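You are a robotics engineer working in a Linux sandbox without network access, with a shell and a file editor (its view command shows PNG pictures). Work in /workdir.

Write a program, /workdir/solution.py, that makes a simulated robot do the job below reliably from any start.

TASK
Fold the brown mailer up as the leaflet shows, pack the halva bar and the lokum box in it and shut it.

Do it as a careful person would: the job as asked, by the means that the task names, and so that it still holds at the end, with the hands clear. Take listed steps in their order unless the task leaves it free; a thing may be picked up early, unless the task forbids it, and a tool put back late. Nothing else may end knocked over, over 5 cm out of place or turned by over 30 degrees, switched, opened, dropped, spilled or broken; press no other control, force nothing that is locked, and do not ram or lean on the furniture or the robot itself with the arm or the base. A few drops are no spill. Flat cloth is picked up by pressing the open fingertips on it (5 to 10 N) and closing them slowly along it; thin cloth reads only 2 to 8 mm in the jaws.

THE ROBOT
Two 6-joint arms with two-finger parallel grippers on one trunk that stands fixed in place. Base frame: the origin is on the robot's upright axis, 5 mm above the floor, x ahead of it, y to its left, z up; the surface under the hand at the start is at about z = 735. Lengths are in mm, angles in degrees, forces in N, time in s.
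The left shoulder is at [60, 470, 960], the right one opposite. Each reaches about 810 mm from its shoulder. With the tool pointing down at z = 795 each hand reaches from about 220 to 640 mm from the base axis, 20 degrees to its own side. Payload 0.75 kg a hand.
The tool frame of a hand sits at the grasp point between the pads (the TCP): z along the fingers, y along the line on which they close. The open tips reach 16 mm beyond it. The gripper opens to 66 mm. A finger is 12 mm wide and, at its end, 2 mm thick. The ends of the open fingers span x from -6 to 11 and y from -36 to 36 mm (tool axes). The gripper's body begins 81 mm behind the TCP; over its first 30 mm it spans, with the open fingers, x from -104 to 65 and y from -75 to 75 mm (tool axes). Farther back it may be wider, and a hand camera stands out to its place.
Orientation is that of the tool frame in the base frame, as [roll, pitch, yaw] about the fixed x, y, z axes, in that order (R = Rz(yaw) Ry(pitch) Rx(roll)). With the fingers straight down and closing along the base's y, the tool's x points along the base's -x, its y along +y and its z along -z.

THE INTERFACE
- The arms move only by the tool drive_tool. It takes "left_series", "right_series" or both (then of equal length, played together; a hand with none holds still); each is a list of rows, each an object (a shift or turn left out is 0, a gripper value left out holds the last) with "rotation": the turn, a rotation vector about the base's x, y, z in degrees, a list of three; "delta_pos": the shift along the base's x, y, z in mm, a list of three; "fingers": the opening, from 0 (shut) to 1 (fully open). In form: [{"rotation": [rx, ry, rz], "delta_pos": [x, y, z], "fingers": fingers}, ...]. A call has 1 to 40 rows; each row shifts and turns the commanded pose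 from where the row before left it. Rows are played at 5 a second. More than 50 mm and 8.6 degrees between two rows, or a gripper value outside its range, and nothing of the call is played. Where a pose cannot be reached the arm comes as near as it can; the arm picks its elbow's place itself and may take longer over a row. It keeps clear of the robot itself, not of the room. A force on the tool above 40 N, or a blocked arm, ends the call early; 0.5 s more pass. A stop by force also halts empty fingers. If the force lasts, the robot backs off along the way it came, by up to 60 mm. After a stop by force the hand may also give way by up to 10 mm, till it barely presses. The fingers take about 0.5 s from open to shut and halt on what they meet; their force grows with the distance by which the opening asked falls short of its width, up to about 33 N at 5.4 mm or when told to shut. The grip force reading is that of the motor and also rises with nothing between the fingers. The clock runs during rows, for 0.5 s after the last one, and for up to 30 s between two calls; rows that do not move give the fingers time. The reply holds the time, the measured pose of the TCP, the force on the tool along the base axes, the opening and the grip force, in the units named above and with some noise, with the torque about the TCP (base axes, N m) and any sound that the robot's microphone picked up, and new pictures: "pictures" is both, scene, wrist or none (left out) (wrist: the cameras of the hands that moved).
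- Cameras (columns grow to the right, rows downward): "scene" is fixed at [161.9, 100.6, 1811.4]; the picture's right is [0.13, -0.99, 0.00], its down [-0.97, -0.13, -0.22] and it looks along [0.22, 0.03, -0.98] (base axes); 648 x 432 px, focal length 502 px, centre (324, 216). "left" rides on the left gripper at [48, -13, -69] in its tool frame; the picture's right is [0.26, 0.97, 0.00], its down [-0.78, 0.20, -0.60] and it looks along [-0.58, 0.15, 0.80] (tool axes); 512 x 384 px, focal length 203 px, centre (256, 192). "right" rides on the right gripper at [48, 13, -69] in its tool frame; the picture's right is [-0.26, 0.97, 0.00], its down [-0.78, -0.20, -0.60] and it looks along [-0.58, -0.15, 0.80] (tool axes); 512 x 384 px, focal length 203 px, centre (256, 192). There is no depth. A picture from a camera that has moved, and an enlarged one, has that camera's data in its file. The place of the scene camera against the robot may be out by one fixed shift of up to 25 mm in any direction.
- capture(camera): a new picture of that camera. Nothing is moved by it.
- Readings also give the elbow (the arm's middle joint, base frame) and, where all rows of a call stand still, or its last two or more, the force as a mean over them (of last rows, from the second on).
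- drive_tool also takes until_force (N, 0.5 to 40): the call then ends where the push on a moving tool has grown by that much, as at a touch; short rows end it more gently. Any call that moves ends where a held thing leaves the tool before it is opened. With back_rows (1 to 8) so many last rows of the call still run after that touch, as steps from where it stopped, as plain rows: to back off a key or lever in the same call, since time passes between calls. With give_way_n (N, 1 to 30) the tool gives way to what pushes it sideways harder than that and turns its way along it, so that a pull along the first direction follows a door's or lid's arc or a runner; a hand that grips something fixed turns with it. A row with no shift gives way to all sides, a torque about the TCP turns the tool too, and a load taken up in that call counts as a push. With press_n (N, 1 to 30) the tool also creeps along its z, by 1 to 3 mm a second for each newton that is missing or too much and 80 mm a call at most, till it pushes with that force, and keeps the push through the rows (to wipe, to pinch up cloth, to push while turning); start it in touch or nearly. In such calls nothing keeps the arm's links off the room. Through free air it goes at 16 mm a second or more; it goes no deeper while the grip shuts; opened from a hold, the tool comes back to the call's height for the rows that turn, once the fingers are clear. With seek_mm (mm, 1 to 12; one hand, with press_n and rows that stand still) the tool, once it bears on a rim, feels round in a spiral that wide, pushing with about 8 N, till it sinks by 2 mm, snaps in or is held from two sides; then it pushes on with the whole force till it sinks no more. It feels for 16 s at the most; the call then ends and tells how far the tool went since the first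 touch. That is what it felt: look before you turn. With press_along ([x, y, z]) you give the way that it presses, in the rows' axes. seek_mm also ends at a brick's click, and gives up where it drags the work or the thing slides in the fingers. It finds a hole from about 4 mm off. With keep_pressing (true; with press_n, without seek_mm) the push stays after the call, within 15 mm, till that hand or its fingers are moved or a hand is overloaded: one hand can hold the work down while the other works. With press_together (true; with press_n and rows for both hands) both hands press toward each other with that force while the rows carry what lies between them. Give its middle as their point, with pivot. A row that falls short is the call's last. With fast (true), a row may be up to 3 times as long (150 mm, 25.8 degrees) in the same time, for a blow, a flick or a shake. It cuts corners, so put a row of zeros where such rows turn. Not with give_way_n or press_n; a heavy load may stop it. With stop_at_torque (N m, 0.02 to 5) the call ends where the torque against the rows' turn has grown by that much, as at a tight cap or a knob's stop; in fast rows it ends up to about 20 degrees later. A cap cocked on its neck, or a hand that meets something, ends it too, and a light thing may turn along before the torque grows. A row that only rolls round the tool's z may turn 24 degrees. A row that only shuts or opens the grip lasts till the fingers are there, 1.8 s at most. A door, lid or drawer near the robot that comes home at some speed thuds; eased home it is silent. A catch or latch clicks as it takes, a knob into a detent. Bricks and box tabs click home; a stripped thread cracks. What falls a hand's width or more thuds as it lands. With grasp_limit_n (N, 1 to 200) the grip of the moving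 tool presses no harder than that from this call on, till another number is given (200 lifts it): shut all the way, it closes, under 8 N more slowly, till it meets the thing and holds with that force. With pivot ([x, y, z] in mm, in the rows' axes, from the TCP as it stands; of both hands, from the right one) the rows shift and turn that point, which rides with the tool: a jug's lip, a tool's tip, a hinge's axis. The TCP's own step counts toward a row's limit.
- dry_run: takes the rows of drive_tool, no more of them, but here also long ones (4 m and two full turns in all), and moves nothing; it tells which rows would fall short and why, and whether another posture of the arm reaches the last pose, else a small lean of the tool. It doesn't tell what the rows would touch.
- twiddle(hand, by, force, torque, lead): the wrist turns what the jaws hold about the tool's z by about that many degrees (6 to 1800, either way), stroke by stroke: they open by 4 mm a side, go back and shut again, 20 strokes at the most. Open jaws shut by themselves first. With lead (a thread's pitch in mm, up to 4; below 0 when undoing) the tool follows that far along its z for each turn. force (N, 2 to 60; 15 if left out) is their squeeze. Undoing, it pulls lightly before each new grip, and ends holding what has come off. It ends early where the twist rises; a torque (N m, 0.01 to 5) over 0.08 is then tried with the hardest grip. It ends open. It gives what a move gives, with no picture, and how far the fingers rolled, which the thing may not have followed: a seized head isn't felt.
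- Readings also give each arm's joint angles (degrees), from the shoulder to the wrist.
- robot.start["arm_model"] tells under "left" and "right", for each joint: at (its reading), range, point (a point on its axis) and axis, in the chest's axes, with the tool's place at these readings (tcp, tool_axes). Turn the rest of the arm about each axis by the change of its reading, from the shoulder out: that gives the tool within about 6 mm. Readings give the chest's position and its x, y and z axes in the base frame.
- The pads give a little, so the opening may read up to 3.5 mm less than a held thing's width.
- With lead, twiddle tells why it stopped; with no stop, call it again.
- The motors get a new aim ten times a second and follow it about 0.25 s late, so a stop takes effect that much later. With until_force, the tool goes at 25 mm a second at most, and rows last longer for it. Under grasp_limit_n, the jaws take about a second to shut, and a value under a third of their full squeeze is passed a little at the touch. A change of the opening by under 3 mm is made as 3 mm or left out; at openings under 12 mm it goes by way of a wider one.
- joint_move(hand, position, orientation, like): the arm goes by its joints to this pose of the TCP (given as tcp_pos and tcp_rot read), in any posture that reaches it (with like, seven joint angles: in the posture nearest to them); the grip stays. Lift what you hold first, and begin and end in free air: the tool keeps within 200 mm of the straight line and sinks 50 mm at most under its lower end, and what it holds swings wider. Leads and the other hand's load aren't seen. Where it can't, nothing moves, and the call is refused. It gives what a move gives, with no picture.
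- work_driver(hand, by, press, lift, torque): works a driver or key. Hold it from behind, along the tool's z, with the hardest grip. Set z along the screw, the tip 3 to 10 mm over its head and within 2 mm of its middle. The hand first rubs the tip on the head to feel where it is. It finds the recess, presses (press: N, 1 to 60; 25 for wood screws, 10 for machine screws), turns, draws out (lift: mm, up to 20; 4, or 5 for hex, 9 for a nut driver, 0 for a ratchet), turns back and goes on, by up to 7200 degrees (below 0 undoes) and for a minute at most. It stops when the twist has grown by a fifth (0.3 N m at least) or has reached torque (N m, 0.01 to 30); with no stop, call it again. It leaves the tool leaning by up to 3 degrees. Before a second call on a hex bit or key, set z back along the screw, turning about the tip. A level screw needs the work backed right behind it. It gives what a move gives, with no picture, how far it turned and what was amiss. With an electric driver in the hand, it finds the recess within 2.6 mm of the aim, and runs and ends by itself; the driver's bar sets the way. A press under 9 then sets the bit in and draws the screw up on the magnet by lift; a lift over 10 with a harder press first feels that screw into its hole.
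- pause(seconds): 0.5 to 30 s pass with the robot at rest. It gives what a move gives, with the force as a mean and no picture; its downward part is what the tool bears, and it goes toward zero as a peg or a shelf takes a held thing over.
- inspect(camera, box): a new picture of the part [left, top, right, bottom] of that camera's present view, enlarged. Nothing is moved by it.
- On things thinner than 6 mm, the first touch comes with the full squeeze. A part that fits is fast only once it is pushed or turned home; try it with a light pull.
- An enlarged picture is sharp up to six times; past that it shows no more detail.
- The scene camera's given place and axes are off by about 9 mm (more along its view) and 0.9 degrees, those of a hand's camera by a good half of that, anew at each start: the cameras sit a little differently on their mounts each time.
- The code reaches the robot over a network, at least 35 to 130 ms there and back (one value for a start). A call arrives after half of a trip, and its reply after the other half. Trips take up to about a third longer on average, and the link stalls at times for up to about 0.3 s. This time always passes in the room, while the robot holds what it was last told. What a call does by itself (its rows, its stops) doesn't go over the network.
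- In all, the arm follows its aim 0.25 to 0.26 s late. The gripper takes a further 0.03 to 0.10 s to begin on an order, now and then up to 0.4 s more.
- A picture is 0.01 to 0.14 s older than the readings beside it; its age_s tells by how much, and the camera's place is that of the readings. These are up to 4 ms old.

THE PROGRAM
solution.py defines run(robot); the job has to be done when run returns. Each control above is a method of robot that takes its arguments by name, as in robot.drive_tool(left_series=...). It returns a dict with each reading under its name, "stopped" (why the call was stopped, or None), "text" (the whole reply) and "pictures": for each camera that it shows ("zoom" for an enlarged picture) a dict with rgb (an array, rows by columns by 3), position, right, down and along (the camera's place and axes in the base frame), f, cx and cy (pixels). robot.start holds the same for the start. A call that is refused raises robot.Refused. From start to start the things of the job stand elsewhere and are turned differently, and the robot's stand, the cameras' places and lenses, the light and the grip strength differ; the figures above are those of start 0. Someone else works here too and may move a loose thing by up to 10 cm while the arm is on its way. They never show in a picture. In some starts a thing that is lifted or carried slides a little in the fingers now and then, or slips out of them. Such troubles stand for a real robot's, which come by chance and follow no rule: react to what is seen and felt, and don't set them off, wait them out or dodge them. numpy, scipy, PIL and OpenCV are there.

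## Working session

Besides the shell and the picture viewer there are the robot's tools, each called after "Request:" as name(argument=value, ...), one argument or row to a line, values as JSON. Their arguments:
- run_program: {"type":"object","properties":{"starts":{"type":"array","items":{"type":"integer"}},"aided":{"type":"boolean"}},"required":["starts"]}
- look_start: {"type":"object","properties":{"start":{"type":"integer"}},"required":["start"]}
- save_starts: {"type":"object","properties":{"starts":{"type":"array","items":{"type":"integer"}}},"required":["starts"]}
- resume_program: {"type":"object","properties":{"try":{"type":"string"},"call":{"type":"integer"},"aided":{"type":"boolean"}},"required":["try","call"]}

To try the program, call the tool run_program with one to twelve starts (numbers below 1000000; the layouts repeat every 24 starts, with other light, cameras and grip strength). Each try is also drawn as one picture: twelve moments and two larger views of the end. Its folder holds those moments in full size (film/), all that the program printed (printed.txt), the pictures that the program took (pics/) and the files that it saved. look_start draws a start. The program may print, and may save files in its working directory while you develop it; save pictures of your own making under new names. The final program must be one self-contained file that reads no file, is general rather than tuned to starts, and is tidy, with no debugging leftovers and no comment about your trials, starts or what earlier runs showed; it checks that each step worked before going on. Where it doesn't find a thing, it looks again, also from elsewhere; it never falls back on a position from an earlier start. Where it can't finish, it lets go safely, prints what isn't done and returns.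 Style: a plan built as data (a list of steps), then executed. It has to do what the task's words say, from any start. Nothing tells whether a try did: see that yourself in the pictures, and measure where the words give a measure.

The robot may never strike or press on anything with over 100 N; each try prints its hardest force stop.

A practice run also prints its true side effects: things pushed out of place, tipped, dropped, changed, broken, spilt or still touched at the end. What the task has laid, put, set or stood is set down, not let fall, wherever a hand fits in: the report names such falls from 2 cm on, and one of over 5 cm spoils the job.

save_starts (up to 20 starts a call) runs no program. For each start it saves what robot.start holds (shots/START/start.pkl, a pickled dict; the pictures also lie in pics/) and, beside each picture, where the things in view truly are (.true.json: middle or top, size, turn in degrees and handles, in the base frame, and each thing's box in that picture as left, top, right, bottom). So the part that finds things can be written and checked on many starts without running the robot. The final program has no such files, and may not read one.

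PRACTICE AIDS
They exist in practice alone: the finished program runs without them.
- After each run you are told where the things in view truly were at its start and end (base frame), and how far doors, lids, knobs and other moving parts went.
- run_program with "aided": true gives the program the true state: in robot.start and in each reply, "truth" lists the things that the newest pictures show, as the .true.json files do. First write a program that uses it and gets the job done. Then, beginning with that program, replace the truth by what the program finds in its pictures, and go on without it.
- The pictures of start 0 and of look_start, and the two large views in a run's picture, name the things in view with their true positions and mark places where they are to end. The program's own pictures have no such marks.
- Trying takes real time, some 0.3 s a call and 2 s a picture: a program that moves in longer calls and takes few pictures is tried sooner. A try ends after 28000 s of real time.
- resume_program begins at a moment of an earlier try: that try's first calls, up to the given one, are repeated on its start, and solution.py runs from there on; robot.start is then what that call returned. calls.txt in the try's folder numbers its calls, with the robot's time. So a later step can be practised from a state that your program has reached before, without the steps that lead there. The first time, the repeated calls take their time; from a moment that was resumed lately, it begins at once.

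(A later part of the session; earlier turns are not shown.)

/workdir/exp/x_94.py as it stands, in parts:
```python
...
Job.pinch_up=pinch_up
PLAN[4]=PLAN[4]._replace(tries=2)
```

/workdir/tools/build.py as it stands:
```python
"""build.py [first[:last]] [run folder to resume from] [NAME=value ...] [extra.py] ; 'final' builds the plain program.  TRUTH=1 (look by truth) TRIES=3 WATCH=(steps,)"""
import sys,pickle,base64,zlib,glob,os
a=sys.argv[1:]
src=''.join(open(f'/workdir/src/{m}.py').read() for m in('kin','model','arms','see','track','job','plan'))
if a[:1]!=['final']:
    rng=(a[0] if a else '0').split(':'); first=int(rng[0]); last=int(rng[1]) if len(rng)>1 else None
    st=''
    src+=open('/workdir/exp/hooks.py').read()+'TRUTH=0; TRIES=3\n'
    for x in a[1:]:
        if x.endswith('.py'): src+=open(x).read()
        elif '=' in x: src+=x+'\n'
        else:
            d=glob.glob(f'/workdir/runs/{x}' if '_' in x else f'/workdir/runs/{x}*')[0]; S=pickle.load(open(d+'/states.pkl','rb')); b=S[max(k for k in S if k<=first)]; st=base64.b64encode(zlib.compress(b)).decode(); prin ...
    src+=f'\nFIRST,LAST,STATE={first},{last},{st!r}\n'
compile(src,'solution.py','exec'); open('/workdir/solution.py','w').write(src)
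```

```bash
cd /workdir && sed -n 284,428p src/job.py
```

```text
                          self.over_box(side, (0, -7, level + 24), width)]}, 15)
        return side, width, 0

    def pack(self, name, level):
        """Lay a sweet in the middle of the box, at this height over its floor."""
        self.face_robot()
        arms, side = self.arms, self.packer.get(name)
        sweet = side and self.find_in_box(name, side, level)
        if sweet and self.lies_well(sweet) and abs(self.mailer.from_base(sweet.foot)[1]) > 19:
            return  # no finger fits between it and the wall
        side, width, lean = self.take_up_in_box(side, sweet, level) if sweet else self.bring_to_box(name)
        arms.push({side: self.over_box(side, (0, -7, FLOOR + level + 7.5), width, lean)}, 15)
        arms.release(side, width + 7)
        arms.push({side: [self.over_box(side, point, width + 7, lean) for point in ((0, -8, 70), (0, -30, 110))]})
        sweet = self.find_in_box(name, side, level)
        if not (sweet and self.lies_well(sweet)):
            raise Trouble(f'the {name} does not lie well in the box')

    # ------------------------------------------------------------ the front and back walls

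    def slide_blank(self):
        """Slide and turn the flat blank under one fingertip of each hand, till each hand has one end of it."""
        goal = self.station(*LIFTING)
        for _ in range(8):
            if self.is_at(goal, 12, 5):
                return
            stages = [Mailer(place) for place in np.linspace(self.mailer.place, goal, 11)]
            paths = sliding_paths(stages)
            self.arms.settle({side: [shifted(path[0], 50 * UP), shifted(path[0], 5 * UP)]
                              for side, path in paths.items()}, 4)
            self.arms.push({side: [shifted(path[0]), shifted(path[0], force=-8 * UP), *path,
                                   shifted(path[-1], force=-8 * UP), shifted(path[-1]), shifted(path[-1], 40 * UP)]
                            for side, path in paths.items()}, 12)
            self.mailer = stages[len(paths['left']) - 1]
            self.look()
        raise Trouble('the blank does not slide into place')

    def pinch_up(self, name, camera, length):
        """Bend a flat panel up: pinch it between its edge and its crease, and lean the hand over the crease."""
        arms, side, angle = self.arms, self.lid_hand, max(self.mailer[name], 0)
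        section = Section(self.mailer.half(side), name, camera, 35)
        edge = polar(length, angle)[0]
        gap = min(OPEN, edge + 7)
        arms.settle({side: [section.pose((edge + 4, z), 2.6, gap, 1) for z in (90, TABLE + 5)]})
        arms.push({side: [section.pose((edge + 4, TABLE), 2.6, gap, 1),
                          section.pose((edge + 3, TABLE), 2.6, gap, 1, (0, -22))]})
        gap = arms.clamp(side, 26, edge - 6.5)
        pivot = section.of(arms.where(side, -arms.aim[side][7])[:3])

        def leant(lean, gap=gap, press=22, up=0):
            return section.pose(pivot + (0, up + polar(2, -lean)[1]), lean, gap, -1, (0, -press))

        arms.aim[side] = leant(2.6)
        with contextlib.suppress(Trouble):
            arms.push({side: [*map(leant, (1, -1, -6, -20)), leant(angle - 55, press=15)]})
            arms.push({side: leant(angle - 35, press=10)})
        arms.release(side, OPEN)
        arms.push({side: [leant(angle - 30, OPEN, 0), leant(angle - 20, OPEN, 0, 12), leant(0, OPEN, 0, 90)]})

    def take_front_wall(self, side, along=-35, tilt=10, radius=38):
        if self.grip is None:
            grip, angle = WallGrip(side, self.mailer.place, along, tilt, radius), max(self.mailer['front'], 36)
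            self.arms.settle({side: [shifted(grip.pose(angle, out=52, gap=44), 60 * UP),
                                     grip.pose(angle, out=42, gap=44), grip.pose(angle, gap=30)]})
            self.arms.grip_card(side)
            self.grip = grip
        return self.grip

    def leave_front_wall(self, angle):
        grip, self.grip = self.grip, None
        self.arms.release(grip.side, 32)
        self.arms.move({grip.side: grip.pose(angle, out=125, gap=32)})

    def fold_front_wall(self):
        """Fold the front wall far over, so that it springs back upright, and keep hold of it."""
        arms, grip = self.arms, self.take_front_wall(OTHER[self.lid_hand])
        start, folding, raising = grip.place, self.station(*FOLDING), self.station(*RAISING)
        arms.push({grip.side: [
            grip.pose(max(angle, self.mailer['front']), start + share * (folding - start), force=(0, -press))
            for share, angle, press in ((0, 45, 2), (0.25, 60, 3), (0.5, 75, 3), (0.75, 90, 4), (1, 105, 4),
                                        (1, 120, 4), (1, 140, 5), (1, 149, 6))]})
        arms.wait(SETTING_TIME)
        arms.push({grip.side: [grip.pose(angle, folding + share * (raising - folding), force=(0, -press))
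                               for share, angle, press in ((0, 120, 3), (0.2, 100, 2), (0.5, 88, 1), (1, 86, 0))]})
        self.mailer.place = grip.place = raising

    def carry(self, side, goal):
        """Slide the mailer to a place by its front wall, and keep hold of that."""
        grip = self.take_front_wall(side)
        if np.abs(goal - grip.place).max() > 1:
            self.arms.push({grip.side: [grip.pose(88, place) for place in np.linspace(grip.place, goal, 6)]})
            self.mailer.place = grip.place = goal
        return grip

    def raise_back_wall(self):
        """Lift the lid by its flap and push it toward the held front wall, which raises the back wall."""
        arms, side = self.arms, self.lid_hand
        grip, half = self.carry(OTHER[side], self.station(*RAISING)), self.mailer.half(side)
        flap, back = Section(half, 'flap', -1, 35), Section(half, 'back', -1, 35)
        arms.settle({side: [flap.pose((70, 110), 52, 44), flap.pose(polar(75, 36), 52, 44),
                            flap.pose(polar(24, 38), 52, 24)]})
        arms.grip_card(side)

        def swing(*stages):
            paths = {side: [], grip.side: []}
            for angle, push in stages:
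                slope = angle + np.interp(angle, (0, 15, 30, 60), (36, 12, -6, -20))
                point = polar(177, angle) + polar(24, slope) - (2.5 * push * polar(1, angle)[1] ** 2, 0)
                paths[side].append(back.pose(point, 90 - slope, CARD, 0, (-push, 0)))
                paths[grip.side].append(grip.pose(86, force=(-push, 0)))
            arms.push(paths)

        swing((8, 0), (18, 1), (30, 2), (45, 3), (60, 4), (78, 4.3), (98, 4.2))
        arms.wait(SETTING_TIME)
        swing((78, 2.6), (62, 1.3), (54, 0))
        arms.release(side, 40)
        arms.move({side: back.pose(polar(265, 50), 52, 40)})

    def fold_back_wall(self):
        """Push the back wall far over with the fingertips, while the other hand pulls the front wall aside."""
        arms, side = self.arms, self.lid_hand
        grip = self.carry(OTHER[side], self.station(*RAISING))
        back = Section(self.mailer.half(side), 'back', -1, 35)

        def swing(*stages):
            paths = {side: [], grip.side: []}
            for angle, effort in stages:
                force = effort * polar(min(crease(190, angle), 6.8 * (angle - 44)) / 60, angle + 105)
                point = polar(np.interp(angle, (90, 140), (76, 62)), angle) + polar(4, angle - 90)
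                paths[side].append(back.pose(point, np.interp(angle, (70, 100, 160), (70, 50, 15)), force=force))
                paths[grip.side].append(grip.pose(np.interp(angle, (85, 120), (90, 52)), force=(force[0], 0)))
            arms.push(paths, 12)

        arms.move({side: [back.pose(point, lean) for point, lean in (
            ((245, 170), 50), ((200, 130), 53), ((170, 25), 53), ((80, 20), 55), ((56, 56), 70))]})
        swing(*((angle, 1) for angle in (60, 72, 85, 100, 112, 120, 128)))
        arms.wait(SETTING_TIME)
        swing(*((angle, (angle - 80) / 55) for angle in (120, 110, 100, 80)))
        arms.push({side: back.pose((100, 100), 60)}, 12)
        arms.move({side: back.pose((190, 130), 55)})

    def carry_box(self, goal):
        """Slide the box to a place between the fingertips of both hands."""
        def beside(side, place, out=0.0, up=0.0, push=0.0):
            return Mailer(place).half(side).pose((102 + out, 0, 32 + up), (58, 0), 0, OPEN, force=(-push, 0, 0))
```

```bash
cd /workdir && cat src/arms.py && cat exp/hooks.py && cat tools/sum.py
```

```text
# ---------------------------------------------------------------- the arms

class Trouble(Exception):
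    """A step did not go as planned."""


class Frame:
    """An upright frame for hand poses. Moves are written for one side; the mirrored frame serves the other."""

    def __init__(self, origin, axes):
        self.origin, self.axes = np.array(origin, float), axes

    def pose(self, point, lean=(0, 0), camera=180.0, gap=0.0, finger=0.0, force=(0, 0, 0)):
        """A fingertip at `point`, the hand leaning by so many degrees toward x and y, its camera on an azimuth.

        `finger` picks the tip that is meant: +1 or -1 along the tool's y, 0 for the middle between the two.
        `force` is what that tip is to exert; the soft joints are commanded that much farther.
        """
        axes = self.axes
        return np.r_[self.origin + axes @ point, axes[:2, :2] @ lean, azimuth(axes @ heading(camera)), gap,
                     finger * np.sign(np.linalg.det(axes)), axes @ force]

    def beside(self, pose, by, gap=None):
        return shifted(pose, self.axes @ by, gap)

    def of(self, point):
        return (point - self.origin) @ self.axes


BASE = Frame((0, 0, 0), np.eye(3))
OWN = {side: Frame((0, 0, 0), np.diag([1.0, s, 1.0])) for side, s in SIDE.items()}


def shifted(pose, by=(0, 0, 0), gap=None, force=(0, 0, 0)):
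    return np.r_[pose[:3] + by, pose[3:6], pose[6] if gap is None else gap, pose[7], force]


def leaning(lean):
    return turn(np.radians([-lean[1], lean[0], 0.0]))


def tool_frame(pose):
    R = leaning(pose[3:5]) @ rz(np.radians(pose[5])) @ np.diag([1.0, -1.0, -1.0])
    return pose[:3] - R @ (TIP + [0, pose[7] * pose[6] / 2, 0]), R


def shift_and_turn(before, after):
    return after[0] - before[0], np.degrees(Rotation.from_matrix(after[1] @ before[1].T).as_rotvec())


def within_roll(side, pose):
    """The same pose with its camera azimuth counted inside the wrist's range."""
    pose = pose.copy()
    pose[5] = wrap(pose[5], azimuth(pose[:3] - shoulder(side)) + 180)
    return pose


def between(starts, paths, step):
    """Evenly spaced poses along the hands' paths, which pass their corners together."""
    poses = {side: [within_roll(side, starts[side])] for side in paths}
    for k in range(max(map(len, paths.values()), default=0)):
        goals = {side: within_roll(side, path[min(k, len(path) - 1)]) for side, path in paths.items()}
        legs = [goals[side] - poses[side][-1] for side in paths]
        count = 1 + int(max(max(np.linalg.norm(leg[:3]) / step, np.linalg.norm(leg[3:6]) / 6.5,
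                                abs(leg[6]) / 23, np.linalg.norm(leg[8:]) / 4) for leg in legs))
        for side in paths:
            poses[side] += list(np.linspace(poses[side][-1], goals[side], count + 1)[1:])
    for row in poses.values():
        if step > 12:
            row[-1:-1] = [row[-2] + k * (row[-1] - row[-2]) for k in (0.5, 0.78, 0.93)]
    return poses


class Arms:
    """Moves the hands to true poses; the joints' zero errors are allowed for once they are known."""

    def __init__(self, robot):
        self.robot = robot
        self.reading = robot.start
        self.zero = {side: np.zeros(6) for side in SIDE}
        self.aim = {side: self.where(side) for side in SIDE}
        self.command = {side: self.joints(side) for side in SIDE}
        self.lag = {side: np.zeros(6) for side in SIDE}
        self.sense = {side: np.zeros(6) for side in SIDE}
        self.clamped, self.clicks = {}, 0

    def joints(self, side, reading=None):
        return np.radians(np.delete((reading or self.reading)[side + '_joint angles'], 2))

    def read(self, side, reading=None):
        reading = reading or self.reading
        return (np.array(reading[side + '_tcp_pos']),
                Rotation.from_euler('xyz', reading[side + '_tcp_rot'], degrees=True).as_matrix())

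    def tool(self, side, reading=None):
        """The true TCP and tool axes."""
        q, (tcp, R) = self.joints(side, reading), self.read(side, reading)
        (p0, R0), (p1, R1) = forward(side, q), forward(side, q + self.zero[side])
        return tcp + p1 - p0, R1 @ R0.T @ R

    def where(self, side, finger=0.0):
        tcp, R = self.tool(side)
        gap = self.reading[side + '_width']
        lean = np.degrees(np.arccos(np.clip(-R[2, 2], -1, 1))) * heading(azimuth(-R[:, 2]))[:2]
        tip = tcp + R @ (TIP + [0, finger * gap / 2, 0])
        return within_roll(side, np.r_[tip, lean, azimuth(leaning(lean).T @ R[:, 0]), gap, finger, 0, 0, 0])

    def tip(self, side):
        return self.where(side, self.aim[side][7])[:3]

    def force(self, side):
        return np.array(self.reading[side + '_ft_force'])

    def commands(self, side, poses):
        """The joint commands that bring the hand to these poses, against their forces and the joints' friction."""
        q, found = inverse(side, *tool_frame(poses[0]), like=self.joints(side)), []
        for pose in poses:
            before, q = q, inverse(side, *tool_frame(pose), like=q)
            self.sense[side] = np.clip(self.sense[side] + np.degrees(q - before) / 0.25, -1, 1)
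            found.append(q - self.zero[side] - sag(q) + self.lag[side] * self.sense[side]
                         + joint_loads(side, q, pose[:3], pose[8:]) / STIFFNESS)
        return np.array(found)

    def measure_lag(self):
        """Rock all joints to and fro to learn how far friction keeps each behind its command."""
        swing, reached = np.radians(2.5), {side: [] for side in SIDE}
        for way in (-1, 1, -1, 1):
            self.play({side: [np.r_[self.command[side] + way * swing * k / 5, OPEN] for k in range(1, 6)]
                       for side in SIDE})
            for side in SIDE:
                self.sense[side] = np.full(6, way)
                reached[side].append(self.joints(side))
        for side in SIDE:
            self.lag[side] = np.clip(0.48 * (swing - np.abs(np.diff(reached[side], axis=0)).mean(0)), 0, 0.02)

    def move(self, paths, step=35.0):
        """Lead unloaded hands through their poses, from where they are."""
        for side, path in paths.items():
            self.aim[side] = shifted(self.where(side, np.atleast_2d(path)[0, 7]), gap=self.aim[side][6])
            self.command[side] = self.commands(side, [self.aim[side]])[0]
        self.push(paths, step)

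    def push(self, paths, step=35.0):
        """Lead the hands through their poses, going on from the last command whatever they bear."""
        rows = {}
        for side, poses in between(self.aim, {side: np.atleast_2d(paths[side]) for side in paths}, step).items():
            rows[side] = [np.r_[q, self.clamped.get(side, pose[6])]
                          for q, pose in zip(self.commands(side, poses), poses)][1:]
            self.aim[side] = poses[-1]
        self.play(rows)

    def play(self, rows, **options):
        """Play rows of six joint commands and a jaw opening."""
        done, count = 0, max(map(len, rows.values()), default=0)
        while done < count:
            series, owners = {side: [] for side in rows}, []
            while done < count and len(owners) < 36:
                steps = {side: shift_and_turn(forward(side, self.command[side]), forward(side, rows[side][done]))
                         for side in rows}
                parts = 1 + int(max(max(np.linalg.norm(shift) / 49, np.linalg.norm(rotation) / 8.5)
                                    for shift, rotation in steps.values()))
                for side, (shift, rotation) in steps.items():
                    series[side] += parts * [{'delta_pos': (shift / parts).tolist(),
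                                              'rotation': (rotation / parts).tolist(),
                                              'fingers': float(np.clip(rows[side][done][6] / OPEN, 0, 1))}]
                    self.command[side] = rows[side][done][:6]
                done += 1
                owners += parts * [done]
            try:
                self.reading = self.robot.drive_tool(**{side + '_series': series[side] for side in rows}, **options)
            except self.robot.Refused as refusal:
                raise Trouble(str(refusal)) from refusal
            self.clicks += ''.join(re.findall('heard:.*', self.reading['text'])).count('click')
            stop = self.reading['stopped'] or ''.join(re.findall('.*out of reach.*', self.reading['text']))
            if stop:
                for side in rows:
                    self.command[side] = self.joints(side)
                brushed = re.search(r'row (\d+) \((\w+) hand\): the held thing left', stop)
                nearly = re.search(r'row (\d+): .* short by [0-4]\.\d mm and [0-5]\.\d degree', stop)
                if nearly or (brushed and brushed[2] not in self.clamped):
                    done = owners[min(int((nearly or brushed)[1]), len(owners)) - 1]
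                    continue
                for side in rows:
                    self.aim[side] = self.where(side, self.aim[side][7])
                raise Trouble(stop)

    def settle(self, paths, within=2.5):
        """Move through free air, stopping just short of the end to take out what the joints have left over."""
        ends, early = {}, {}
        for side, (*path, end) in paths.items():
            back = within_roll(side, path[-1]) - within_roll(side, end)
            ends[side], early[side] = end, [*path, end + back * min(1, 14 / np.linalg.norm(back[:3]))]
        self.move(early)
        for _ in range(3):
            self.move(ends, step=6)
            ends = {side: end for side, end in ends.items() if np.linalg.norm(self.tip(side) - end[:3]) > within}
            if not ends:
                break

    def clamp(self, side, force, opening=0.0):
        """Close the jaws toward an opening with this force and keep them so; tells the gap that is left."""
        self.clamped[side] = opening
        self.play({side: [np.r_[self.command[side], opening]] * 3}, grasp_limit_n=force)
        return self.reading[side + '_width']

    def grip_card(self, side, layers=1):
        """Clamp card by its faces."""
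        self.aim[side][6] = self.clamp(side, 33)
        if abs(self.aim[side][6] + 0.8 - layers * CARD) > 0.7 + 0.6 * layers:
            raise Trouble('the jaws have not got the card')

    def release(self, side, gap):
        self.clamped.pop(side, None)
        self.play({side: [np.r_[self.command[side], gap]] * 2})
        tcp, R = tool_frame(self.aim[side])
        self.aim[side] = np.r_[tcp + R @ (TIP + [0, self.aim[side][7] * gap / 2, 0]), self.aim[side][3:6], gap,
                               self.aim[side][7:]]

    def wait(self, seconds):
        self.reading = self.robot.pause(seconds=seconds)

import pickle,builtins,traceback,time,base64,zlib
_LOG=open('out.txt','w'); _MV=open('moves.txt','w')
def print(*a):
    builtins.print(*a,file=_LOG,flush=True); builtins.print(*a,file=_MV,flush=True)
def mprint(*a): builtins.print(*a,file=_MV,flush=True)
np.set_printoptions(suppress=True,precision=1,linewidth=200)
A=lambda *v: np.array(v,float)
def short(n): return ''.join(w[0].upper() if w in SIDE else w[0] if (w in('front','back') and 'ear' in n) else w[:2].capitalize() if ' ' in n else w for w in n.split())
def true_name(n):
    n=n.replace('brown mailer ','')
    for a,b in ((' wall top',' top'),(' wall',''),('lid wing','wing'),('tuck flap','flap')): n=n.replace(a,b)
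    return n
class Proxy:
    def __init__(s,robot,n=0):
        s._r=robot; s.n=n; s.start=robot.start; s.Refused=robot.Refused; s.angles={}; s.place=None; s.tilt=0; s.things={}; s.seen={}; s.told={}; s.pic=0; s.note(robot.start)
    def note(s,r):
        for t in r.get('truth',[]) if r.get('pictures') else []:
            k=true_name(t['name']); s.things[k]=t; s.seen[k]=s.n
            if 'now' in t: s.angles[k]=t['now']
            if t['name']=='brown mailer': s.place=np.r_[t['centre'],wrap(t['yaw'],-90)]; s.tilt=t['tilt']
    def __getattr__(s,name):
        f=getattr(s._r,name)
        def call(**kw):
            s.n+=1; r=f(**kw); s.note(r); s.pic+=name in('capture','inspect')
            if name=='drive_tool':
                ex=[l[:150] for l in r['text'].split('\n') if not l.startswith(('time_s','left_','right_','chest','stops so far','left joints','right joints'))]
                if ex: print('   !',s.n,*ex)
            return r
        return call
    def tell(s,tag='',age=3):
        if s.place is None: return
        new={k:f'{s.angles[k]:.0f}'+'?'*(s.seen.get(k,-9)<=s.n-age) for k in PANELS if k in s.angles}
        print(s.n,' T',tag,s.place.astype(int),'?'*(s.seen['brown mailer']<=s.n-age)+(f'tilt{s.tilt}' if s.tilt else ''),' '.join(f'{short(k)}={v}' for k,v in new.items() if abs(s.angles[k]-s.told.get(k,0))>1.6))
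        s.told.update({k:v for k,v in s.angles.items() if abs(v-s.told.get(k,0))>1.6})
        for k in SWEETS:
            if k in s.things:
                t=s.things[k]; p=A(*t['centre'],t['yaw'],t['tilt'])
                if np.abs(p-s.told.get(k,0)).max()>2.5: print('      ',k,p.astype(int)); s.told[k]=p
_push,_clamp,_take=Arms.push,Arms.clamp,Eyes.take
def push(s,paths,*a,**kw):
    try: _push(s,paths,*a,**kw)
    finally: mprint(s.robot.n,*[f"{h[0]} {JOB.mailer.from_base(s.tip(h))} e{(s.tip(h)-s.aim[h][:3])@_R()} F{s.force(h)@_R()} w{s.reading[h+'_width']}" for h in paths])
    if WATCH and STEP in WATCH: snap('.')
def clamp(s,h,*a):
    w=_clamp(s,h,*a); mprint(s.robot.n,'clamp',h,a,w,s.reading[h+'_finger_force']); return w
def take(s,*a):
    v=_take(s,*a); v.pic=s.robot.pic; REC['pics'][v.pic]=dict(name=v.name,position=v.position,axes=v.axes,step=STEP,n=s.robot.n,joints=v.name in SIDE and {k:x for k,x in s.arms.reading.items() if k.startswith(('left_','right_'))}); return v
def _R(): return rz(np.radians(JOB.mailer.place[3]))
Arms.push,Arms.clamp,Eyes.take=push,clamp,take
REC=dict(pics={},looks=[]); STEP=0; WATCH=()
def snap(tag='',cam='scene',at=(0,0,30),radius=220):
    v=JOB.eyes.take(cam,JOB.mailer.to_base(at),radius) if cam=='scene' else JOB.eyes.take(cam)
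    ROBOT.tell(tag,1)
_track=track
def track(mailer,views,expected,*a):
    r=ROBOT; r.tell(age=5)
    if r.place is not None and not hasattr(JOB,'off'): JOB.off=mailer.place-r.place; print('off',JOB.off)
    REC['looks'].append(dict(step=STEP,n=r.n,pics=[v.pic for v in views],before=(mailer.place.copy(),dict(mailer.angles)),expected=expected,things=dict(r.things),seen=dict(r.seen),off=getattr(JOB,'off',None),hands={h:JOB.arms.where(h) for h in SIDE}))
    if TRUTH: return Mailer(np.r_[r.place[:2]+JOB.off[:2],mailer.place[2],r.place[3]+JOB.off[3]],{**mailer.angles,**expected,**{k:v for k,v in r.angles.items() if r.seen.get(k,0)>r.n-5}}),0
    t=time.process_time(); m,fit=_track(mailer,views,expected,*a); REC['looks'][-1]['found']=(m.place.copy(),dict(m.angles))
    if r.place is None: print(r.n,' S',m.place.round().astype(int),' '.join(f'{short(k)}={m[k]:.0f}' for k in PANELS if abs(m[k]-mailer[k])>3))
    else:
        e=m.place-r.place-JOB.off; bad=' '.join(f'{short(k)}={m[k]:.0f}({r.angles[k]:.0f})' for k in r.angles if abs(m[k]-r.angles[k])>(6 if k in('front','back','lid','flap') else 12) and r.seen.get(k,0)>r.n-5)
        if bad or np.abs(e).max()>3: print('      SEEN',e,bad)
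    if fit>.05: print('      MISFIT',round(float(fit),3))
    mprint('track time',round(time.process_time()-t,1)); return m,fit
def state(job):
    return dict(arms={k:v for k,v in vars(job.arms).items() if k not in('robot','reading')},error=job.eyes.error,white=job.eyes.white,mailer=(job.mailer.place,job.mailer.angles),grip=job.grip and vars(job.grip),
        extra={k:v for k,v in vars(job).items() if k not in('robot','arms','eyes','mailer','grip','carried','sweets')},sweets={k:(k,v.foot,v.yaw,v.slope) for k,v in job.sweets.items()},n=ROBOT.n,angles=ROBOT.angles)
def run(robot):
    global JOB,ROBOT,STEP
    st=pickle.loads(zlib.decompress(base64.b64decode(STATE))) if STATE else None
    ROBOT=robot=Proxy(robot,st['n'] if st else 0); JOB=job=Job(robot); states={}
    if st:
        vars(job.arms).update(st['arms']); job.eyes.error=st['error']; job.eyes.white=st['white']; job.mailer=Mailer(*st['mailer']); vars(job).update(st['extra']); job.sweets={k:Sweet(*v) for k,v in st.get('sweets',{}).items()}
        job.grip=st['grip'] and WallGrip(**st['grip']); robot.angles={**st['angles'],**robot.angles}
    for STEP,step in list(enumerate(PLAN))[FIRST:LAST]:
        print(f'== {STEP} {step.name} (call {robot.n}, {job.arms.reading.get("time_s")} s)')
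        try: ok=carry_out(job,step._replace(tries=min(step.tries,TRIES) if step.tries==3 else step.tries))
        except Exception as e: ok=False; print(traceback.format_exc()[-900:])
        REC['white']=job.eyes.white; pickle.dump(REC,open('rec.pkl','wb'))
        if not ok: print('FAILED',STEP,step.name); builtins.print('FAILED',STEP,step.name); break
        states[STEP+1]=pickle.dumps(state(job)); pickle.dump(states,open('states.pkl','wb'))
    print('end',robot.n,job.arms.reading.get('time_s'))
"""sum.py run : one line per start and what is out of the ordinary"""
import sys,glob,re
for d in sorted(glob.glob(f'/workdir/runs/{sys.argv[1]}_*'),key=lambda d:int(d.split('start')[1])):
    L=open(d+'/out.txt').read().split('\n'); step=''; out=[]; cl=[]; looks={}
    for l in L:
        if l.startswith('=='): step=l.split()[1]
        elif 'heard: click' in l: cl.append(f"{step}:{l.count('click')}")
        elif re.match(r'\d+  [TS] ',l): looks[step]=looks.get(step,0)+1
        elif l.startswith(('off','end')) or re.match(r'\s+(halva|lokum)',l) or not l.strip() or ('held thing' in l and step in('4','5')): pass
        else: out.append(f'    [{step}] '+l.strip()[:140])
    usual={'3':3,'4':2,'9':2,'13':2,'14':2}
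    print(d.split('/')[-1],L[-2],'clicks',*cl,'looks',{k:v for k,v in looks.items() if v>usual.get(k,1)})
    n=int(sys.argv[2]) if len(sys.argv)>2 else 8
    for o in out[:n]+(['    ...',out[-1]] if len(out)>n else []): print(o)
```

```bash
cd /workdir && sed -i 's/^PLAN\[4\]=PLAN\[4\]._replace(tries=2)/PLAN[4]=PLAN[4]._replace(action=pinch_up,tries=2)/' exp/x_94.py && python3 tools/build.py 4:5 091_start100 exp/x_94.py D1=6.5 D2=5
```

```text
resume 091_start100 call 110
```

Request:
resume_program(
  try="091_start100",
  call=110,
  aided=true,
)

```text
start 100: the program ran to its end; ended at 266 s after 32 calls; force stops 0; side effects: none; picture: runs/095_start100/film.png
truly, at the start (base frame, mm): brown mailer middle [285.0, 64.0, 751.0], turned -66.0 degrees; halva bar middle [450.0, 333.0, 758.0], turned -173.0 degrees; brown mailer inside top [289.0, 66.0, 752.0], turned -66.0 degrees; lokum box middle [468.0, -207.0, 759.0], turned 153.0 degrees; brown mailer right front ear middle [253.0, -82.0, 751.0], turned to -0.0 degrees (shut 90.0, open 0.0); brown mailer right outer wall middle [337.0, -54.0, 751.0], turned to -0.0 degrees (shut 90.0, open 0.0); brown mailer right wall top middle [350.0, -85.0, 751.0], turned to 0.0 degrees (shut 90.0, open 0.0); brown mailer right inner wall middle [364.0, -115.0, 751.0], turned to 0.0 degrees (shut 90.0, open 0.0); brown mailer front wall middle [203.0, 29.0, 751.0], turned to 0.0 degrees (shut 90.0, open 0.0); brown mailer left back ear middle [318.0, 211.0, 751.0], turned to 0.0 degrees (shut 90.0, open 0.0); brown mailer left lid wing middle [405.0, 236.0, 751.0], turned to 0.0 degrees (shut 90.0, open 0.0); brown mailer right back ear middle [414.0, -11.0, 751.0], turned to 0.0 degrees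 (shut 90.0, open 0.0); brown mailer left outer wall middle [234.0, 183.0, 751.0], turned to -0.0 degrees (shut 90.0, open 0.0); brown mailer left wall top middle [220.0, 214.0, 751.0], turned to 0.0 degrees (shut 90.0, open 0.0); brown mailer left inner wall middle [207.0, 244.0, 751.0], turned to 0.0 degrees (shut 90.0, open 0.0); brown mailer back wall middle [367.0, 100.0, 751.0], turned to -0.0 degrees (shut 90.0, open 0.0)
truly, at the end (base frame, mm): brown mailer middle [343.0, 73.0, 751.0], turned -17.0 degrees; halva bar middle [478.0, 400.0, 758.0], turned 179.0 degrees; brown mailer inside top [344.0, 77.0, 753.0], turned -17.0 degrees; lokum box middle [462.0, -324.0, 759.0], turned 179.0 degrees; brown mailer tuck flap middle [419.0, 323.0, 751.0], turned to 0.1 degrees (shut 90.0, open 0.0); brown mailer front wall middle [317.0, -12.0, 754.0], turned to 6.9 degrees (shut 90.0, open 0.0); brown mailer left lid wing middle [290.0, 275.0, 751.0], turned to 0.0 degrees (shut 90.0, open 0.0); brown mailer right front ear middle [433.0, -47.0, 754.0], turned to 0.2 degrees (shut 90.0, open 0.0); brown mailer lid middle [395.0, 243.0, 751.0], turned to 0.1 degrees (shut 90.0, open 0.0); brown mailer left front ear middle [202.0, 24.0, 754.0], turned to 0.0 degrees (shut 90.0, open 0.0); brown mailer left back ear middle [253.0, 192.0, 751.0], turned to 0.0 degrees (shut 90.0, open 0.0); brown mailer right outer wall middle [467.0, 35.0, 751.0], turned to 0.5 degrees (shut 90.0, open 0.0); brown mailer right wall top middle [499.0, 26.0, 752.0], turned to -0.0 degrees (shut 90.0, open 0.0); brown mailer back wall middle [369.0, 159.0, 751.0], turned to -0.3 degrees (shut 90.0, open 0.0); brown mailer right lid wing middle [500.0, 212.0, 751.0], turned to 0.0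 degrees (shut 90.0, open 0.0); brown mailer right inner wall middle [531.0, 16.0, 752.0], turned to -0.0 degrees (shut 90.0, open 0.0)
truly, parts that move: brown mailer right front ear turns from 90 (shut) to 0 (open) degrees: -0 at the start, -0 to 0.2 on the way, 0.2 at the end; brown mailer right outer wall turns from 90 (shut) to 0 (open) degrees: -0 at the start, -0 to 0.5 on the way, 0.5 at the end; brown mailer right wall top turns from 90 (shut) to 0 (open) degrees: 0 at the start, 0 to 0 on the way, -0 at the end; brown mailer right inner wall turns from 90 (shut) to 0 (open) degrees: 0 at the start, 0 to 0 on the way, -0 at the end; brown mailer front wall turns from 90 (shut) to 0 (open) degrees: 0 at the start, 0 to 6.9 on the way, 6.9 at the end; brown mailer left back ear turns from 90 (shut) to 0 (open) degrees: 0 at the start, 0 to 0 on the way, 0 at the end; brown mailer left lid wing turns from 90 (shut) to 0 (open) degrees: 0 at the start, 0 to 0 on the way, 0 at the end; brown mailer right back ear turns from 90 (shut) to 0 (open) degrees: 0 at the start, 0 to 0 on the way, 0 at the end
FAILED 4 lift the edge of the front wall
```

```bash
cd /workdir && cat runs/095*/moves.txt | cut -c1-170 | head -70; echo; grep -n -A75 '^== 4' runs/091_start100/moves.txt | cut -c1-170 | head -50
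```

```text
== 4 lift the edge of the front wall (call 111, 192.9 s)
112 l [ -36.2 -126.2   20. ] e[-1.2 -2.2  2.5] F[ 1.7 -1.7  2.5] w65.9
113 l [ -34.7 -121.6    3.1] e[ 0.3  2.4 -0.4] F[-0.6  0.4  3.8] w65.9
114 l [ -34.8 -121.6   -2.2] e[ 0.2  1.4 -0.7] F[ 1.7 -4.1 12.9] w65.9
115 clamp left (26, np.float64(54.5)) 56.7 6.2
116 l [ -35.  -117.5   -2.2] e[-0.  -0.2 -0.3] F[-8.3  9.6 11.4] w54.3
117 l [ -35.  -116.8   -1.7] e[0.  0.5 0.2] F[  6.8 -10.2  18.7] w54.5
118 clamp left (26, 49.5) 54.0 16.2
119 l [-34.7 -62.    2.1] e[ 0.3  0.3 -1.9] F[ 3.1 -3.3 15. ] w47.2
120 l [-34.5 -61.7   1.9] e[ 0.5  0.7 -1.2] F[-5.3  4.6  4.9] w48.6
122 l [-32.3 -62.1  91.6] e[2.7 0.3 0.8] F[-9.4 11.  -0.4] w65.6
123 l [-113.7  303.   180.4] e[ 1.1  1.2 -3.1] F[-4.4 -4.2 -1.7] w65.6
123
124
126  T  [342  70 751 -18]  front=3
       halva bar [478 400 758 179   0]
       lokum box [ 462 -324  759  179    0]
track time 0.6
127 l [ -39.7 -124.5   19.9] e[-4.7 -0.6  2.4] F[1.  1.6 2.8] w65.6
128 l [ -31.6 -125.     5.2] e[ 3.4 -1.1  1.7] F[-6.9  5.2  1.6] w65.6
129 l [ -35.  -123.5    1.8] e[ 0.   0.3 -1.7] F[ 3.3 -3.3  1.1] w65.6
130 l [ -35.6 -121.8   -2.2] e[-0.6  1.1 -0.7] F[-0.6 -0.7 12.7] w65.1
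131 clamp left (26, np.float64(54.386222703733885)) 58.6 13.4
132 l [ -35.7 -118.5   -2.3] e[-0.7 -0.3 -0.1] F[-7.6 10.  13. ] w54.0
133 l [ -36.  -118.1   -1.4] e[-1.   0.1  0.8] F[ 4.9 -8.  18.4] w54.5
134 clamp left (26, 49.5) 54.0 16.5
135 l [-36.1 -63.    2. ] e[-1.1  0.6 -2.2] F[ 4.2 -2.7 15.3] w47.2
136 l [-36.  -63.3   1.7] e[-1.   0.3 -1.4] F[-7.6  6.9  9.5] w48.6
138 l [-35.2 -64.2  90.2] e[-0.2 -0.6 -0.9] F[-8.4 11.  -0.1] w65.6
139 l [-111.3  298.8  180.3] e[ 0.   2.7 -3.2] F[-5.7 -3.  -1.4] w65.6
139
140
142  T  [343  73 751 -17]  front=7
track time 0.6
FAILED 4 lift the edge of the front wall
end 142 265.9

101:== 4 lift the edge of the front wall (call 110, 191.8 s)
102-111 l [ -36.1 -126.2   20.7] e[-1.1 -2.2  3.2] F[ 1.4 -1.6  2.6] w65.9
103-112 l [ -34.2 -122.2    2.9] e[ 0.8  1.8 -0.6] F[ 1.9 -1.7  3.5] w65.9
104-113 l [ -35.  -120.8   -2.2] e[ 0.   2.2 -0.7] F[ 4.8 -6.4 24.5] w65.6
105-   ! 114 stopped in row 1 (left hand): the force on the tool passed its limit at 40 N (the readings are from after the stop); the commanded pose is now the mea
106-lift the edge of the front wall: stopped in row 1 (left hand): the force on the tool passed its limit at 40 N (the readings are from after the stop); the commanded po
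107-115 l [ -37.  -115.5   -2.1] e[-1.7  2.5 -0.2] F[ 1.6 -2.5 -4.6] w54.5
108-117 r [  44.3 -184.2  190.7] e[0.  0.8 4.9] F[-3.  -4.8 -3.1] w65.9
109-118 l [-31.  -98.1 107.6] e[ 5.3 -4.4  8.4] F[-0.3  1.  -5.7] w65.6
110-119 l [-111.7  302.5  188.6] e[3.1 0.7 5.1] F[-3.8 -4.1 -1.2] w65.6
111-119
112-120
113-122  T  [341  67 751 -19]  
114-track time 0.8
115-123 l [ -39.2 -126.1   18.4] e[-4.2 -2.1  0.9] F[-0.6  1.4  3.3] w65.6
116-124 l [ -31.8 -123.9    5.3] e[3.2 0.1 1.8] F[-9.4  7.9  2.5] w65.6
117-125 l [ -32.7 -124.6    4.7] e[ 2.3 -0.7  1.2] F[-0.6 -0.   2.6] w65.6
118-126 l [ -35.8 -123.3    2. ] e[-0.8  0.7 -1.5] F[ 1.8 -0.4  3.7] w65.6
119-127 l [ -36.3 -122.3   -2.1] e[-1.3  0.7 -0.6] F[-0.6  1.1 26.4] w65.6
120-128 clamp left (26, np.float64(54.46646317244719)) 58.6 13.0
121-129 l [-37.1 -62.8   2. ] e[-2.1 -0.9 -0.4] F[ 3.6 -3.4 18.4] w52.7
122-130 l [-37.3 -62.8   1.4] e[-2.3 -0.9 -0.6] F[-5.2  6.4  8.8] w54.3
123-132 l [-37.8 -62.6  88.6] e[-2.8 -0.7 -2.2] F[-8.9  9.4  0.2] w65.9
124-133 l [-119.2  301.7  180.2] e[-1.2  5.4 -3.3] F[-5.2 -4.2 -1.6] w65.9
125-133
126-134
127-136  T  [341  66 751 -19]  front=6
128-track time 0.5
129-137 l [ -37.9 -129.6   21. ] e[-2.9 -5.9  3.5] F[ 1.4 -2.4  3.1] w65.9
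130-138 l [ -30.6 -120.2    3.7] e[4.4 3.4 0.2] F[ 0.7 -1.9  3.6] w65.9
131-139 l [ -37.6 -124.6    3. ] e[-2.6 -1.  -0.5] F[-1.8  3.   2.7] w65.9
132-140 l [ -36.2 -124.1    1.7] e[-1.2 -0.4 -1.8] F[-7.2  7.4  2.8] w65.9
133-141 l [ -35.1 -123.2   -2.1] e[-0.1 -0.5 -0.6] F[ 6.6 -9.7 25.4] w65.9
134-142 clamp left (26, np.float64(54.13161828276596)) 58.6 13.1
135-143 l [-34.8 -63.1   2.3] e[ 0.2 -2.4  0. ] F[ 0.6 -0.2 20.1] w51.8
136-144 l [-34.3 -62.6   1.2] e[ 0.7 -1.9 -0.4] F[-9.5  8.5 14.1] w53.5
137-146 l [-33.4 -62.3  90.2] e[ 1.6 -1.6 -0.6] F[-9.1 11.5 -0.7] w65.9
138-147 l [-121.4  298.5  181.1] e[-1.8  1.2 -2.4] F[-5.1 -4.6 -1.1] w65.9
139-147
140-148
141-150  T  [341  64 751 -19]  
142-track time 0.6
143-151 l [ -35.1 -125.5   21.2] e[-0.1 -2.1  3.7] F[ 1.7 -2.3  2.4] w65.9
144-152 l [ -36.  -124.3    2.9] e[-1.  -0.9 -0.6] F[ 0.7 -1.1  2.6] w65.9
145-153 l [ -36.  -123.5   -2.1] e[-1.  -1.  -0.6] F[-0.2 -1.8 25. ] w65.6
146-154 clamp left (26, np.float64(53.93561826875806)) 58.6 16.2
147-155 l [-35.6 -62.2   1.8] e[-0.6 -1.  -0.2] F[-0.4 -1.2 20.2] w52.1
148-156 l [-35.  -62.2   1. ] e[-0.  -1.1 -0.5] F[-8.5  8.8 14.4] w53.5
149-158 l [-33.  -61.   88.6] e[ 2.   0.2 -1.9] F[-8.6 10.4  0.2] w65.9
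150-159 l [-117.8  301.9  183.6] e[1.7 2.6 0.1] F[-4.1 -3.6 -2.3] w65.9
```

```bash
cd /workdir && python3 tools/build.py 0
```

```text
(no output)
```

Request:
run_program(
  starts=[120,121,122,123,124,125,126,127,128,129,130,131],
)

```text
start 120: the program ran to its end; ended at 1033 s after 448 calls; force stops 0; side effects: none; picture: runs/096_start120/film.png
truly, at the start (base frame, mm): brown mailer middle [311.0, 45.0, 749.0], turned -70.0 degrees; halva bar middle [298.0, 487.0, 757.0], turned -60.0 degrees; brown mailer inside top [314.0, 47.0, 751.0], turned -70.0 degrees; lokum box middle [349.0, -238.0, 757.0], turned -11.0 degrees; brown mailer right outer wall middle [354.0, -76.0, 749.0], turned to -0.0 degrees (shut 90.0, open 0.0); brown mailer right wall top middle [366.0, -108.0, 749.0], turned to 0.0 degrees (shut 90.0, open 0.0); brown mailer right front ear middle [269.0, -98.0, 749.0], turned to -0.0 degrees (shut 90.0, open 0.0); brown mailer right inner wall middle [377.0, -139.0, 749.0], turned to 0.0 degrees (shut 90.0, open 0.0); brown mailer right back ear middle [435.0, -39.0, 749.0], turned to 0.0 degrees (shut 90.0, open 0.0); brown mailer front wall middle [227.0, 15.0, 749.0], turned to 0.0 degrees (shut 90.0, open 0.0); brown mailer back wall middle [395.0, 76.0, 749.0], turned to -0.0 degrees (shut 90.0, open 0.0); brown mailer left lid wing middle [441.0, 209.0, 749.0], turned to 0.0 degrees (shut 90.0, open 0.0); brown mailer right lid wing middle [516.0, 3.0, 749.0], turned to 0.0 degrees (shut 90.0, open 0.0); brown mailer left back ear middle [353.0, 189.0, 749.0], turned to 0.0 degrees (shut 90.0, open 0.0); brown mailer lid middle [478.0, 105.0, 749.0], turned to -0.0 degrees (shut 90.0, open 0.0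); brown mailer left inner wall middle [244.0, 230.0, 749.0], turned to 0.0 degrees (shut 90.0, open 0.0)
truly, at the end (base frame, mm): brown mailer middle [360.0, -39.0, 749.0], turned -90.0 degrees; brown mailer right wall top middle [361.0, -134.0, 811.0], turned to 82.1 degrees (shut 90.0, open 0.0); brown mailer left wall top middle [360.0, 56.0, 811.0], turned to 83.3 degrees (shut 90.0, open 0.0); brown mailer right outer wall middle [361.0, -138.0, 780.0], turned to 89.6 degrees (shut 90.0, open 0.0); brown mailer right front ear middle [328.0, -134.0, 779.0], turned to 89.5 degrees (shut 90.0, open 0.0); brown mailer left outer wall middle [360.0, 59.0, 780.0], turned to 89.6 degrees (shut 90.0, open 0.0); brown mailer left front ear middle [327.0, 56.0, 779.0], turned to 89.5 degrees (shut 90.0, open 0.0); brown mailer right inner wall middle [361.0, -131.0, 781.0], turned to 97.1 degrees (shut 90.0, open 0.0); brown mailer right lid wing middle [361.0, -126.0, 785.0], turned to 91.5 degrees (shut 90.0, open 0.0); brown mailer left inner wall middle [360.0, 52.0, 781.0], turned to 96.0 degrees (shut 90.0, open 0.0); brown mailer left lid wing middle [361.0, 47.0, 785.0], turned to 92.3 degrees (shut 90.0, open 0.0); brown mailer lid middle [361.0, -39.0, 808.0], turned to 91.5 degrees (shut 90.0, open 0.0); brown mailer front wall middle [301.0, -39.0, 780.0], turned to 89.3 degrees (shut 90.0, open 0.0); brown mailer tuck flap middle [304.0, -39.0, 779.0], turned to 88.0 degrees (shut 90.0, open 0.0); brown mailer back wall middle [419.0, -39.0, 780.0], turned to 90.8 degrees (shut 90.0, open 0.0)
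truly, parts that move: brown mailer right outer wall turns from 90 (shut) to 0 (open) degrees: -0 at the start, -0 to 90.4 on the way, 89.6 at the end; brown mailer right wall top turns from 90 (shut) to 0 (open) degrees: 0 at the start, 0 to 99.5 on the way, 82.1 at the end; brown mailer right front ear turns from 90 (shut) to 0 (open) degrees: -0 at the start, -18.5 to 144.8 on the way, 89.5 at the end; brown mailer right inner wall turns from 90 (shut) to 0 (open) degrees: 0 at the start, 0 to 109.1 on the way, 97.1 at the end; brown mailer right back ear turns from 90 (shut) to 0 (open) degrees: 0 at the start, 0 to 147.3 on the way, 89.5 at the end; brown mailer front wall turns from 90 (shut) to 0 (open) degrees: 0 at the start, 0 to 144.5 on the way, 89.3 at the end; brown mailer back wall turns from 90 (shut) to 0 (open) degrees: -0 at the start, -0 to 125.3 on the way, 90.8 at the end; brown mailer left lid wing turns from 90 (shut) to 0 (open) degrees: 0 at the start, 0 to 155.1 on the way, 92.3 at the end

start 121: the program ran to its end; ended at 1128 s after 488 calls; force stops 0; side effects: none; picture: runs/096_start121/film.png
truly, at the start (base frame, mm): brown mailer middle [358.0, -83.0, 742.0], turned -125.0 degrees; halva bar middle [407.0, 285.0, 750.0], turned 101.0 degrees; brown mailer inside top [362.0, -86.0, 744.0], turned -125.0 degrees; lokum box middle [347.0, -527.0, 750.0], turned -129.0 degrees; brown mailer right back ear middle [362.0, -233.0, 742.0], turned to 0.0 degrees (shut 90.0, open 0.0); brown mailer right lid wing middle [443.0, -275.0, 742.0], turned to 0.0 degrees (shut 90.0, open 0.0); brown mailer right inner wall middle [247.0, -245.0, 742.0], turned to 0.0 degrees (shut 90.0, open 0.0); brown mailer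 right wall top middle [266.0, -217.0, 742.0], turned to 0.0 degrees (shut 90.0, open 0.0); brown mailer right outer wall middle [285.0, -189.0, 742.0], turned to -0.0 degrees (shut 90.0, open 0.0); brown mailer left front ear middle [355.0, 67.0, 742.0], turned to -0.0 degrees (shut 90.0, open 0.0); brown mailer front wall middle [285.0, -33.0, 742.0], turned to 0.0 degrees (shut 90.0, open 0.0); brown mailer left outer wall middle [432.0, 23.0, 742.0], turned to -0.0 degrees (shut 90.0, open 0.0); brown mailer back wall middle [432.0, -134.0, 742.0], turned to -0.0 degrees (shut 90.0, open 0.0); brown mailer lid middle [504.0, -184.0, 742.0], turned to -0.0 degrees (shut 90.0, open 0.0); brown mailer left wall top middle [451.0, 51.0, 742.0], turned to 0.0 degrees (shut 90.0, open 0.0); brown mailer left inner wall middle [470.0, 78.0, 742.0], turned to 0.0 degrees (shut 90.0, open 0.0)
truly, at the end (base frame, mm): brown mailer middle [369.0, -35.0, 742.0], turned -92.0 degrees; brown mailer right wall top middle [365.0, -130.0, 804.0], turned to 83.2 degrees (shut 90.0, open 0.0); brown mailer left wall top middle [373.0, 61.0, 804.0], turned to 83.3 degrees (shut 90.0, open 0.0); brown mailer right outer wall middle [365.0, -133.0, 773.0], turned to 89.6 degrees (shut 90.0, open 0.0); brown mailer right inner wall middle [365.0, -126.0, 774.0], turned to 96.1 degrees (shut 90.0, open 0.0); brown mailer left outer wall middle [373.0, 64.0, 773.0], turned to 89.6 degrees (shut 90.0, open 0.0); brown mailer right lid wing middle [366.0, -121.0, 779.0], turned to 91.1 degrees (shut 90.0, open 0.0); brown mailer left inner wall middle [372.0, 57.0, 774.0], turned to 95.9 degrees (shut 90.0, open 0.0); brown mailer lid middle [369.0, -35.0, 801.0], turned to 91.5 degrees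 (shut 90.0, open 0.0); brown mailer front wall middle [309.0, -32.0, 773.0], turned to 89.3 degrees (shut 90.0, open 0.0); brown mailer tuck flap middle [313.0, -32.0, 772.0], turned to 88.0 degrees (shut 90.0, open 0.0); leaflet middle [750.0, -211.0, 874.0], turned -90.0 degrees
truly, parts that move: brown mailer right back ear turns from 90 (shut) to 0 (open) degrees: 0 at the start, -0.1 to 142.6 on the way, 89.5 at the end; brown mailer right lid wing turns from 90 (shut) to 0 (open) degrees: 0 at the start, 0 to 153.2 on the way, 91.1 at the end; brown mailer right inner wall turns from 90 (shut) to 0 (open) degrees: 0 at the start, 0 to 107.5 on the way, 96.1 at the end; brown mailer right wall top turns from 90 (shut) to 0 (open) degrees: 0 at the start, -0.3 to 99.3 on the way, 83.2 at the end; brown mailer right outer wall turns from 90 (shut) to 0 (open) degrees: -0 at the start, -0.2 to 90.4 on the way, 89.6 at the end; brown mailer left front ear turns from 90 (shut) to 0 (open) degrees: -0 at the start, -18.6 to 148.2 on the way, 89.5 at the end; brown mailer front wall turns from 90 (shut) to 0 (open) degrees: 0 at the start, 0 to 144.6 on the way, 89.3 at the end; brown mailer left outer wall turns from 90 (shut) to 0 (open) degrees: -0 at the start, -0 to 90.4 on the way, 89.6 at the end

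start 122: the program ran to its end; ended at 994 s after 437 calls; force stops 0; side effects: none; picture: runs/096_start122/film.png
truly, at the start (base frame, mm): brown mailer middle [323.0, -53.0, 740.0], turned -84.0 degrees; halva bar middle [522.0, 353.0, 747.0], turned 127.0 degrees; brown mailer inside top [327.0, -52.0, 741.0], turned -84.0 degrees; lokum box middle [292.0, -372.0, 748.0], turned 141.0 degrees; brown mailer left back ear middle [398.0, 77.0, 740.0], turned to 0.0 degrees (shut 90.0, open 0.0); brown mailer left inner wall middle [302.0, 142.0, 740.0], turned to 0.0 degrees (shut 90.0, open 0.0); brown mailer left wall top middle [306.0, 109.0, 740.0], turned to 0.0 degrees (shut 90.0, open 0.0); brown mailer left outer wall middle [309.0, 76.0, 740.0], turned to -0.0 degrees (shut 90.0, open 0.0); brown mailer left lid wing middle [489.0, 75.0, 740.0], turned to 0.0 degrees (shut 90.0, open 0.0); brown mailer left front ear middle [222.0, 58.0, 740.0], turned to -0.0 degrees (shut 90.0, open 0.0); brown mailer back wall middle [412.0, -43.0, 740.0], turned to -0.0 degrees (shut 90.0, open 0.0); brown mailer right outer wall middle [337.0, -181.0, 740.0], turned to -0.0 degrees (shut 90.0, open 0.0); brown mailer right wall top middle [341.0, -215.0, 740.0], turned to 0.0 degrees (shut 90.0, open 0.0); brown mailer right front ear middle [248.0, -183.0, 740.0], turned to -0.0 degrees (shut 90.0, open 0.0); brown mailer lid middle [500.0, -34.0, 740.0], turned to -0.0 degrees (shut 90.0, open 0.0); brown mailer right inner wall middle [344.0, -248.0, 740.0], turned to 0.0 degrees (shut 90.0, open 0.0)
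truly, at the end (base frame, mm): brown mailer middle [355.0, 5.0, 740.0], turned -90.0 degrees; brown mailer left wall top middle [356.0, 100.0, 801.0], turned to 83.9 degrees (shut 90.0, open 0.0); brown mailer right wall top middle [355.0, -91.0, 801.0], turned to 83.0 degrees (shut 90.0, open 0.0); brown mailer left outer wall middle [356.0, 103.0, 770.0], turned to 89.6 degrees (shut 90.0, open 0.0); brown mailer right outer wall middle [355.0, -94.0, 770.0], turned to 89.6 degrees (shut 90.0, open 0.0); brown mailer left inner wall middle [356.0, 96.0, 771.0], turned to 95.4 degrees (shut 90.0, open 0.0); brown mailer left lid wing middle [356.0, 91.0, 776.0], turned to 92.9 degrees (shut 90.0, open 0.0); brown mailer right front ear middle [322.0, -90.0, 769.0], turned to 89.5 degrees (shut 90.0, open 0.0); brown mailer right inner wall middle [355.0, -87.0, 771.0], turned to 96.3 degrees (shut 90.0, open 0.0); brown mailer right lid wing middle [356.0, -82.0, 776.0], turned to 90.5 degrees (shut 90.0, open 0.0); brown mailer lid middle [356.0, 5.0, 798.0], turned to 91.5 degrees (shut 90.0, open 0.0); brown mailer front wall middle [296.0, 5.0, 770.0], turned to 89.3 degrees (shut 90.0, open 0.0); brown mailer tuck flap middle [299.0, 5.0, 769.0], turned to 88.0 degrees (shut 90.0, open 0.0); brown mailer back wall middle [414.0, 5.0, 770.0], turned to 90.8 degrees (shut 90.0, open 0.0)
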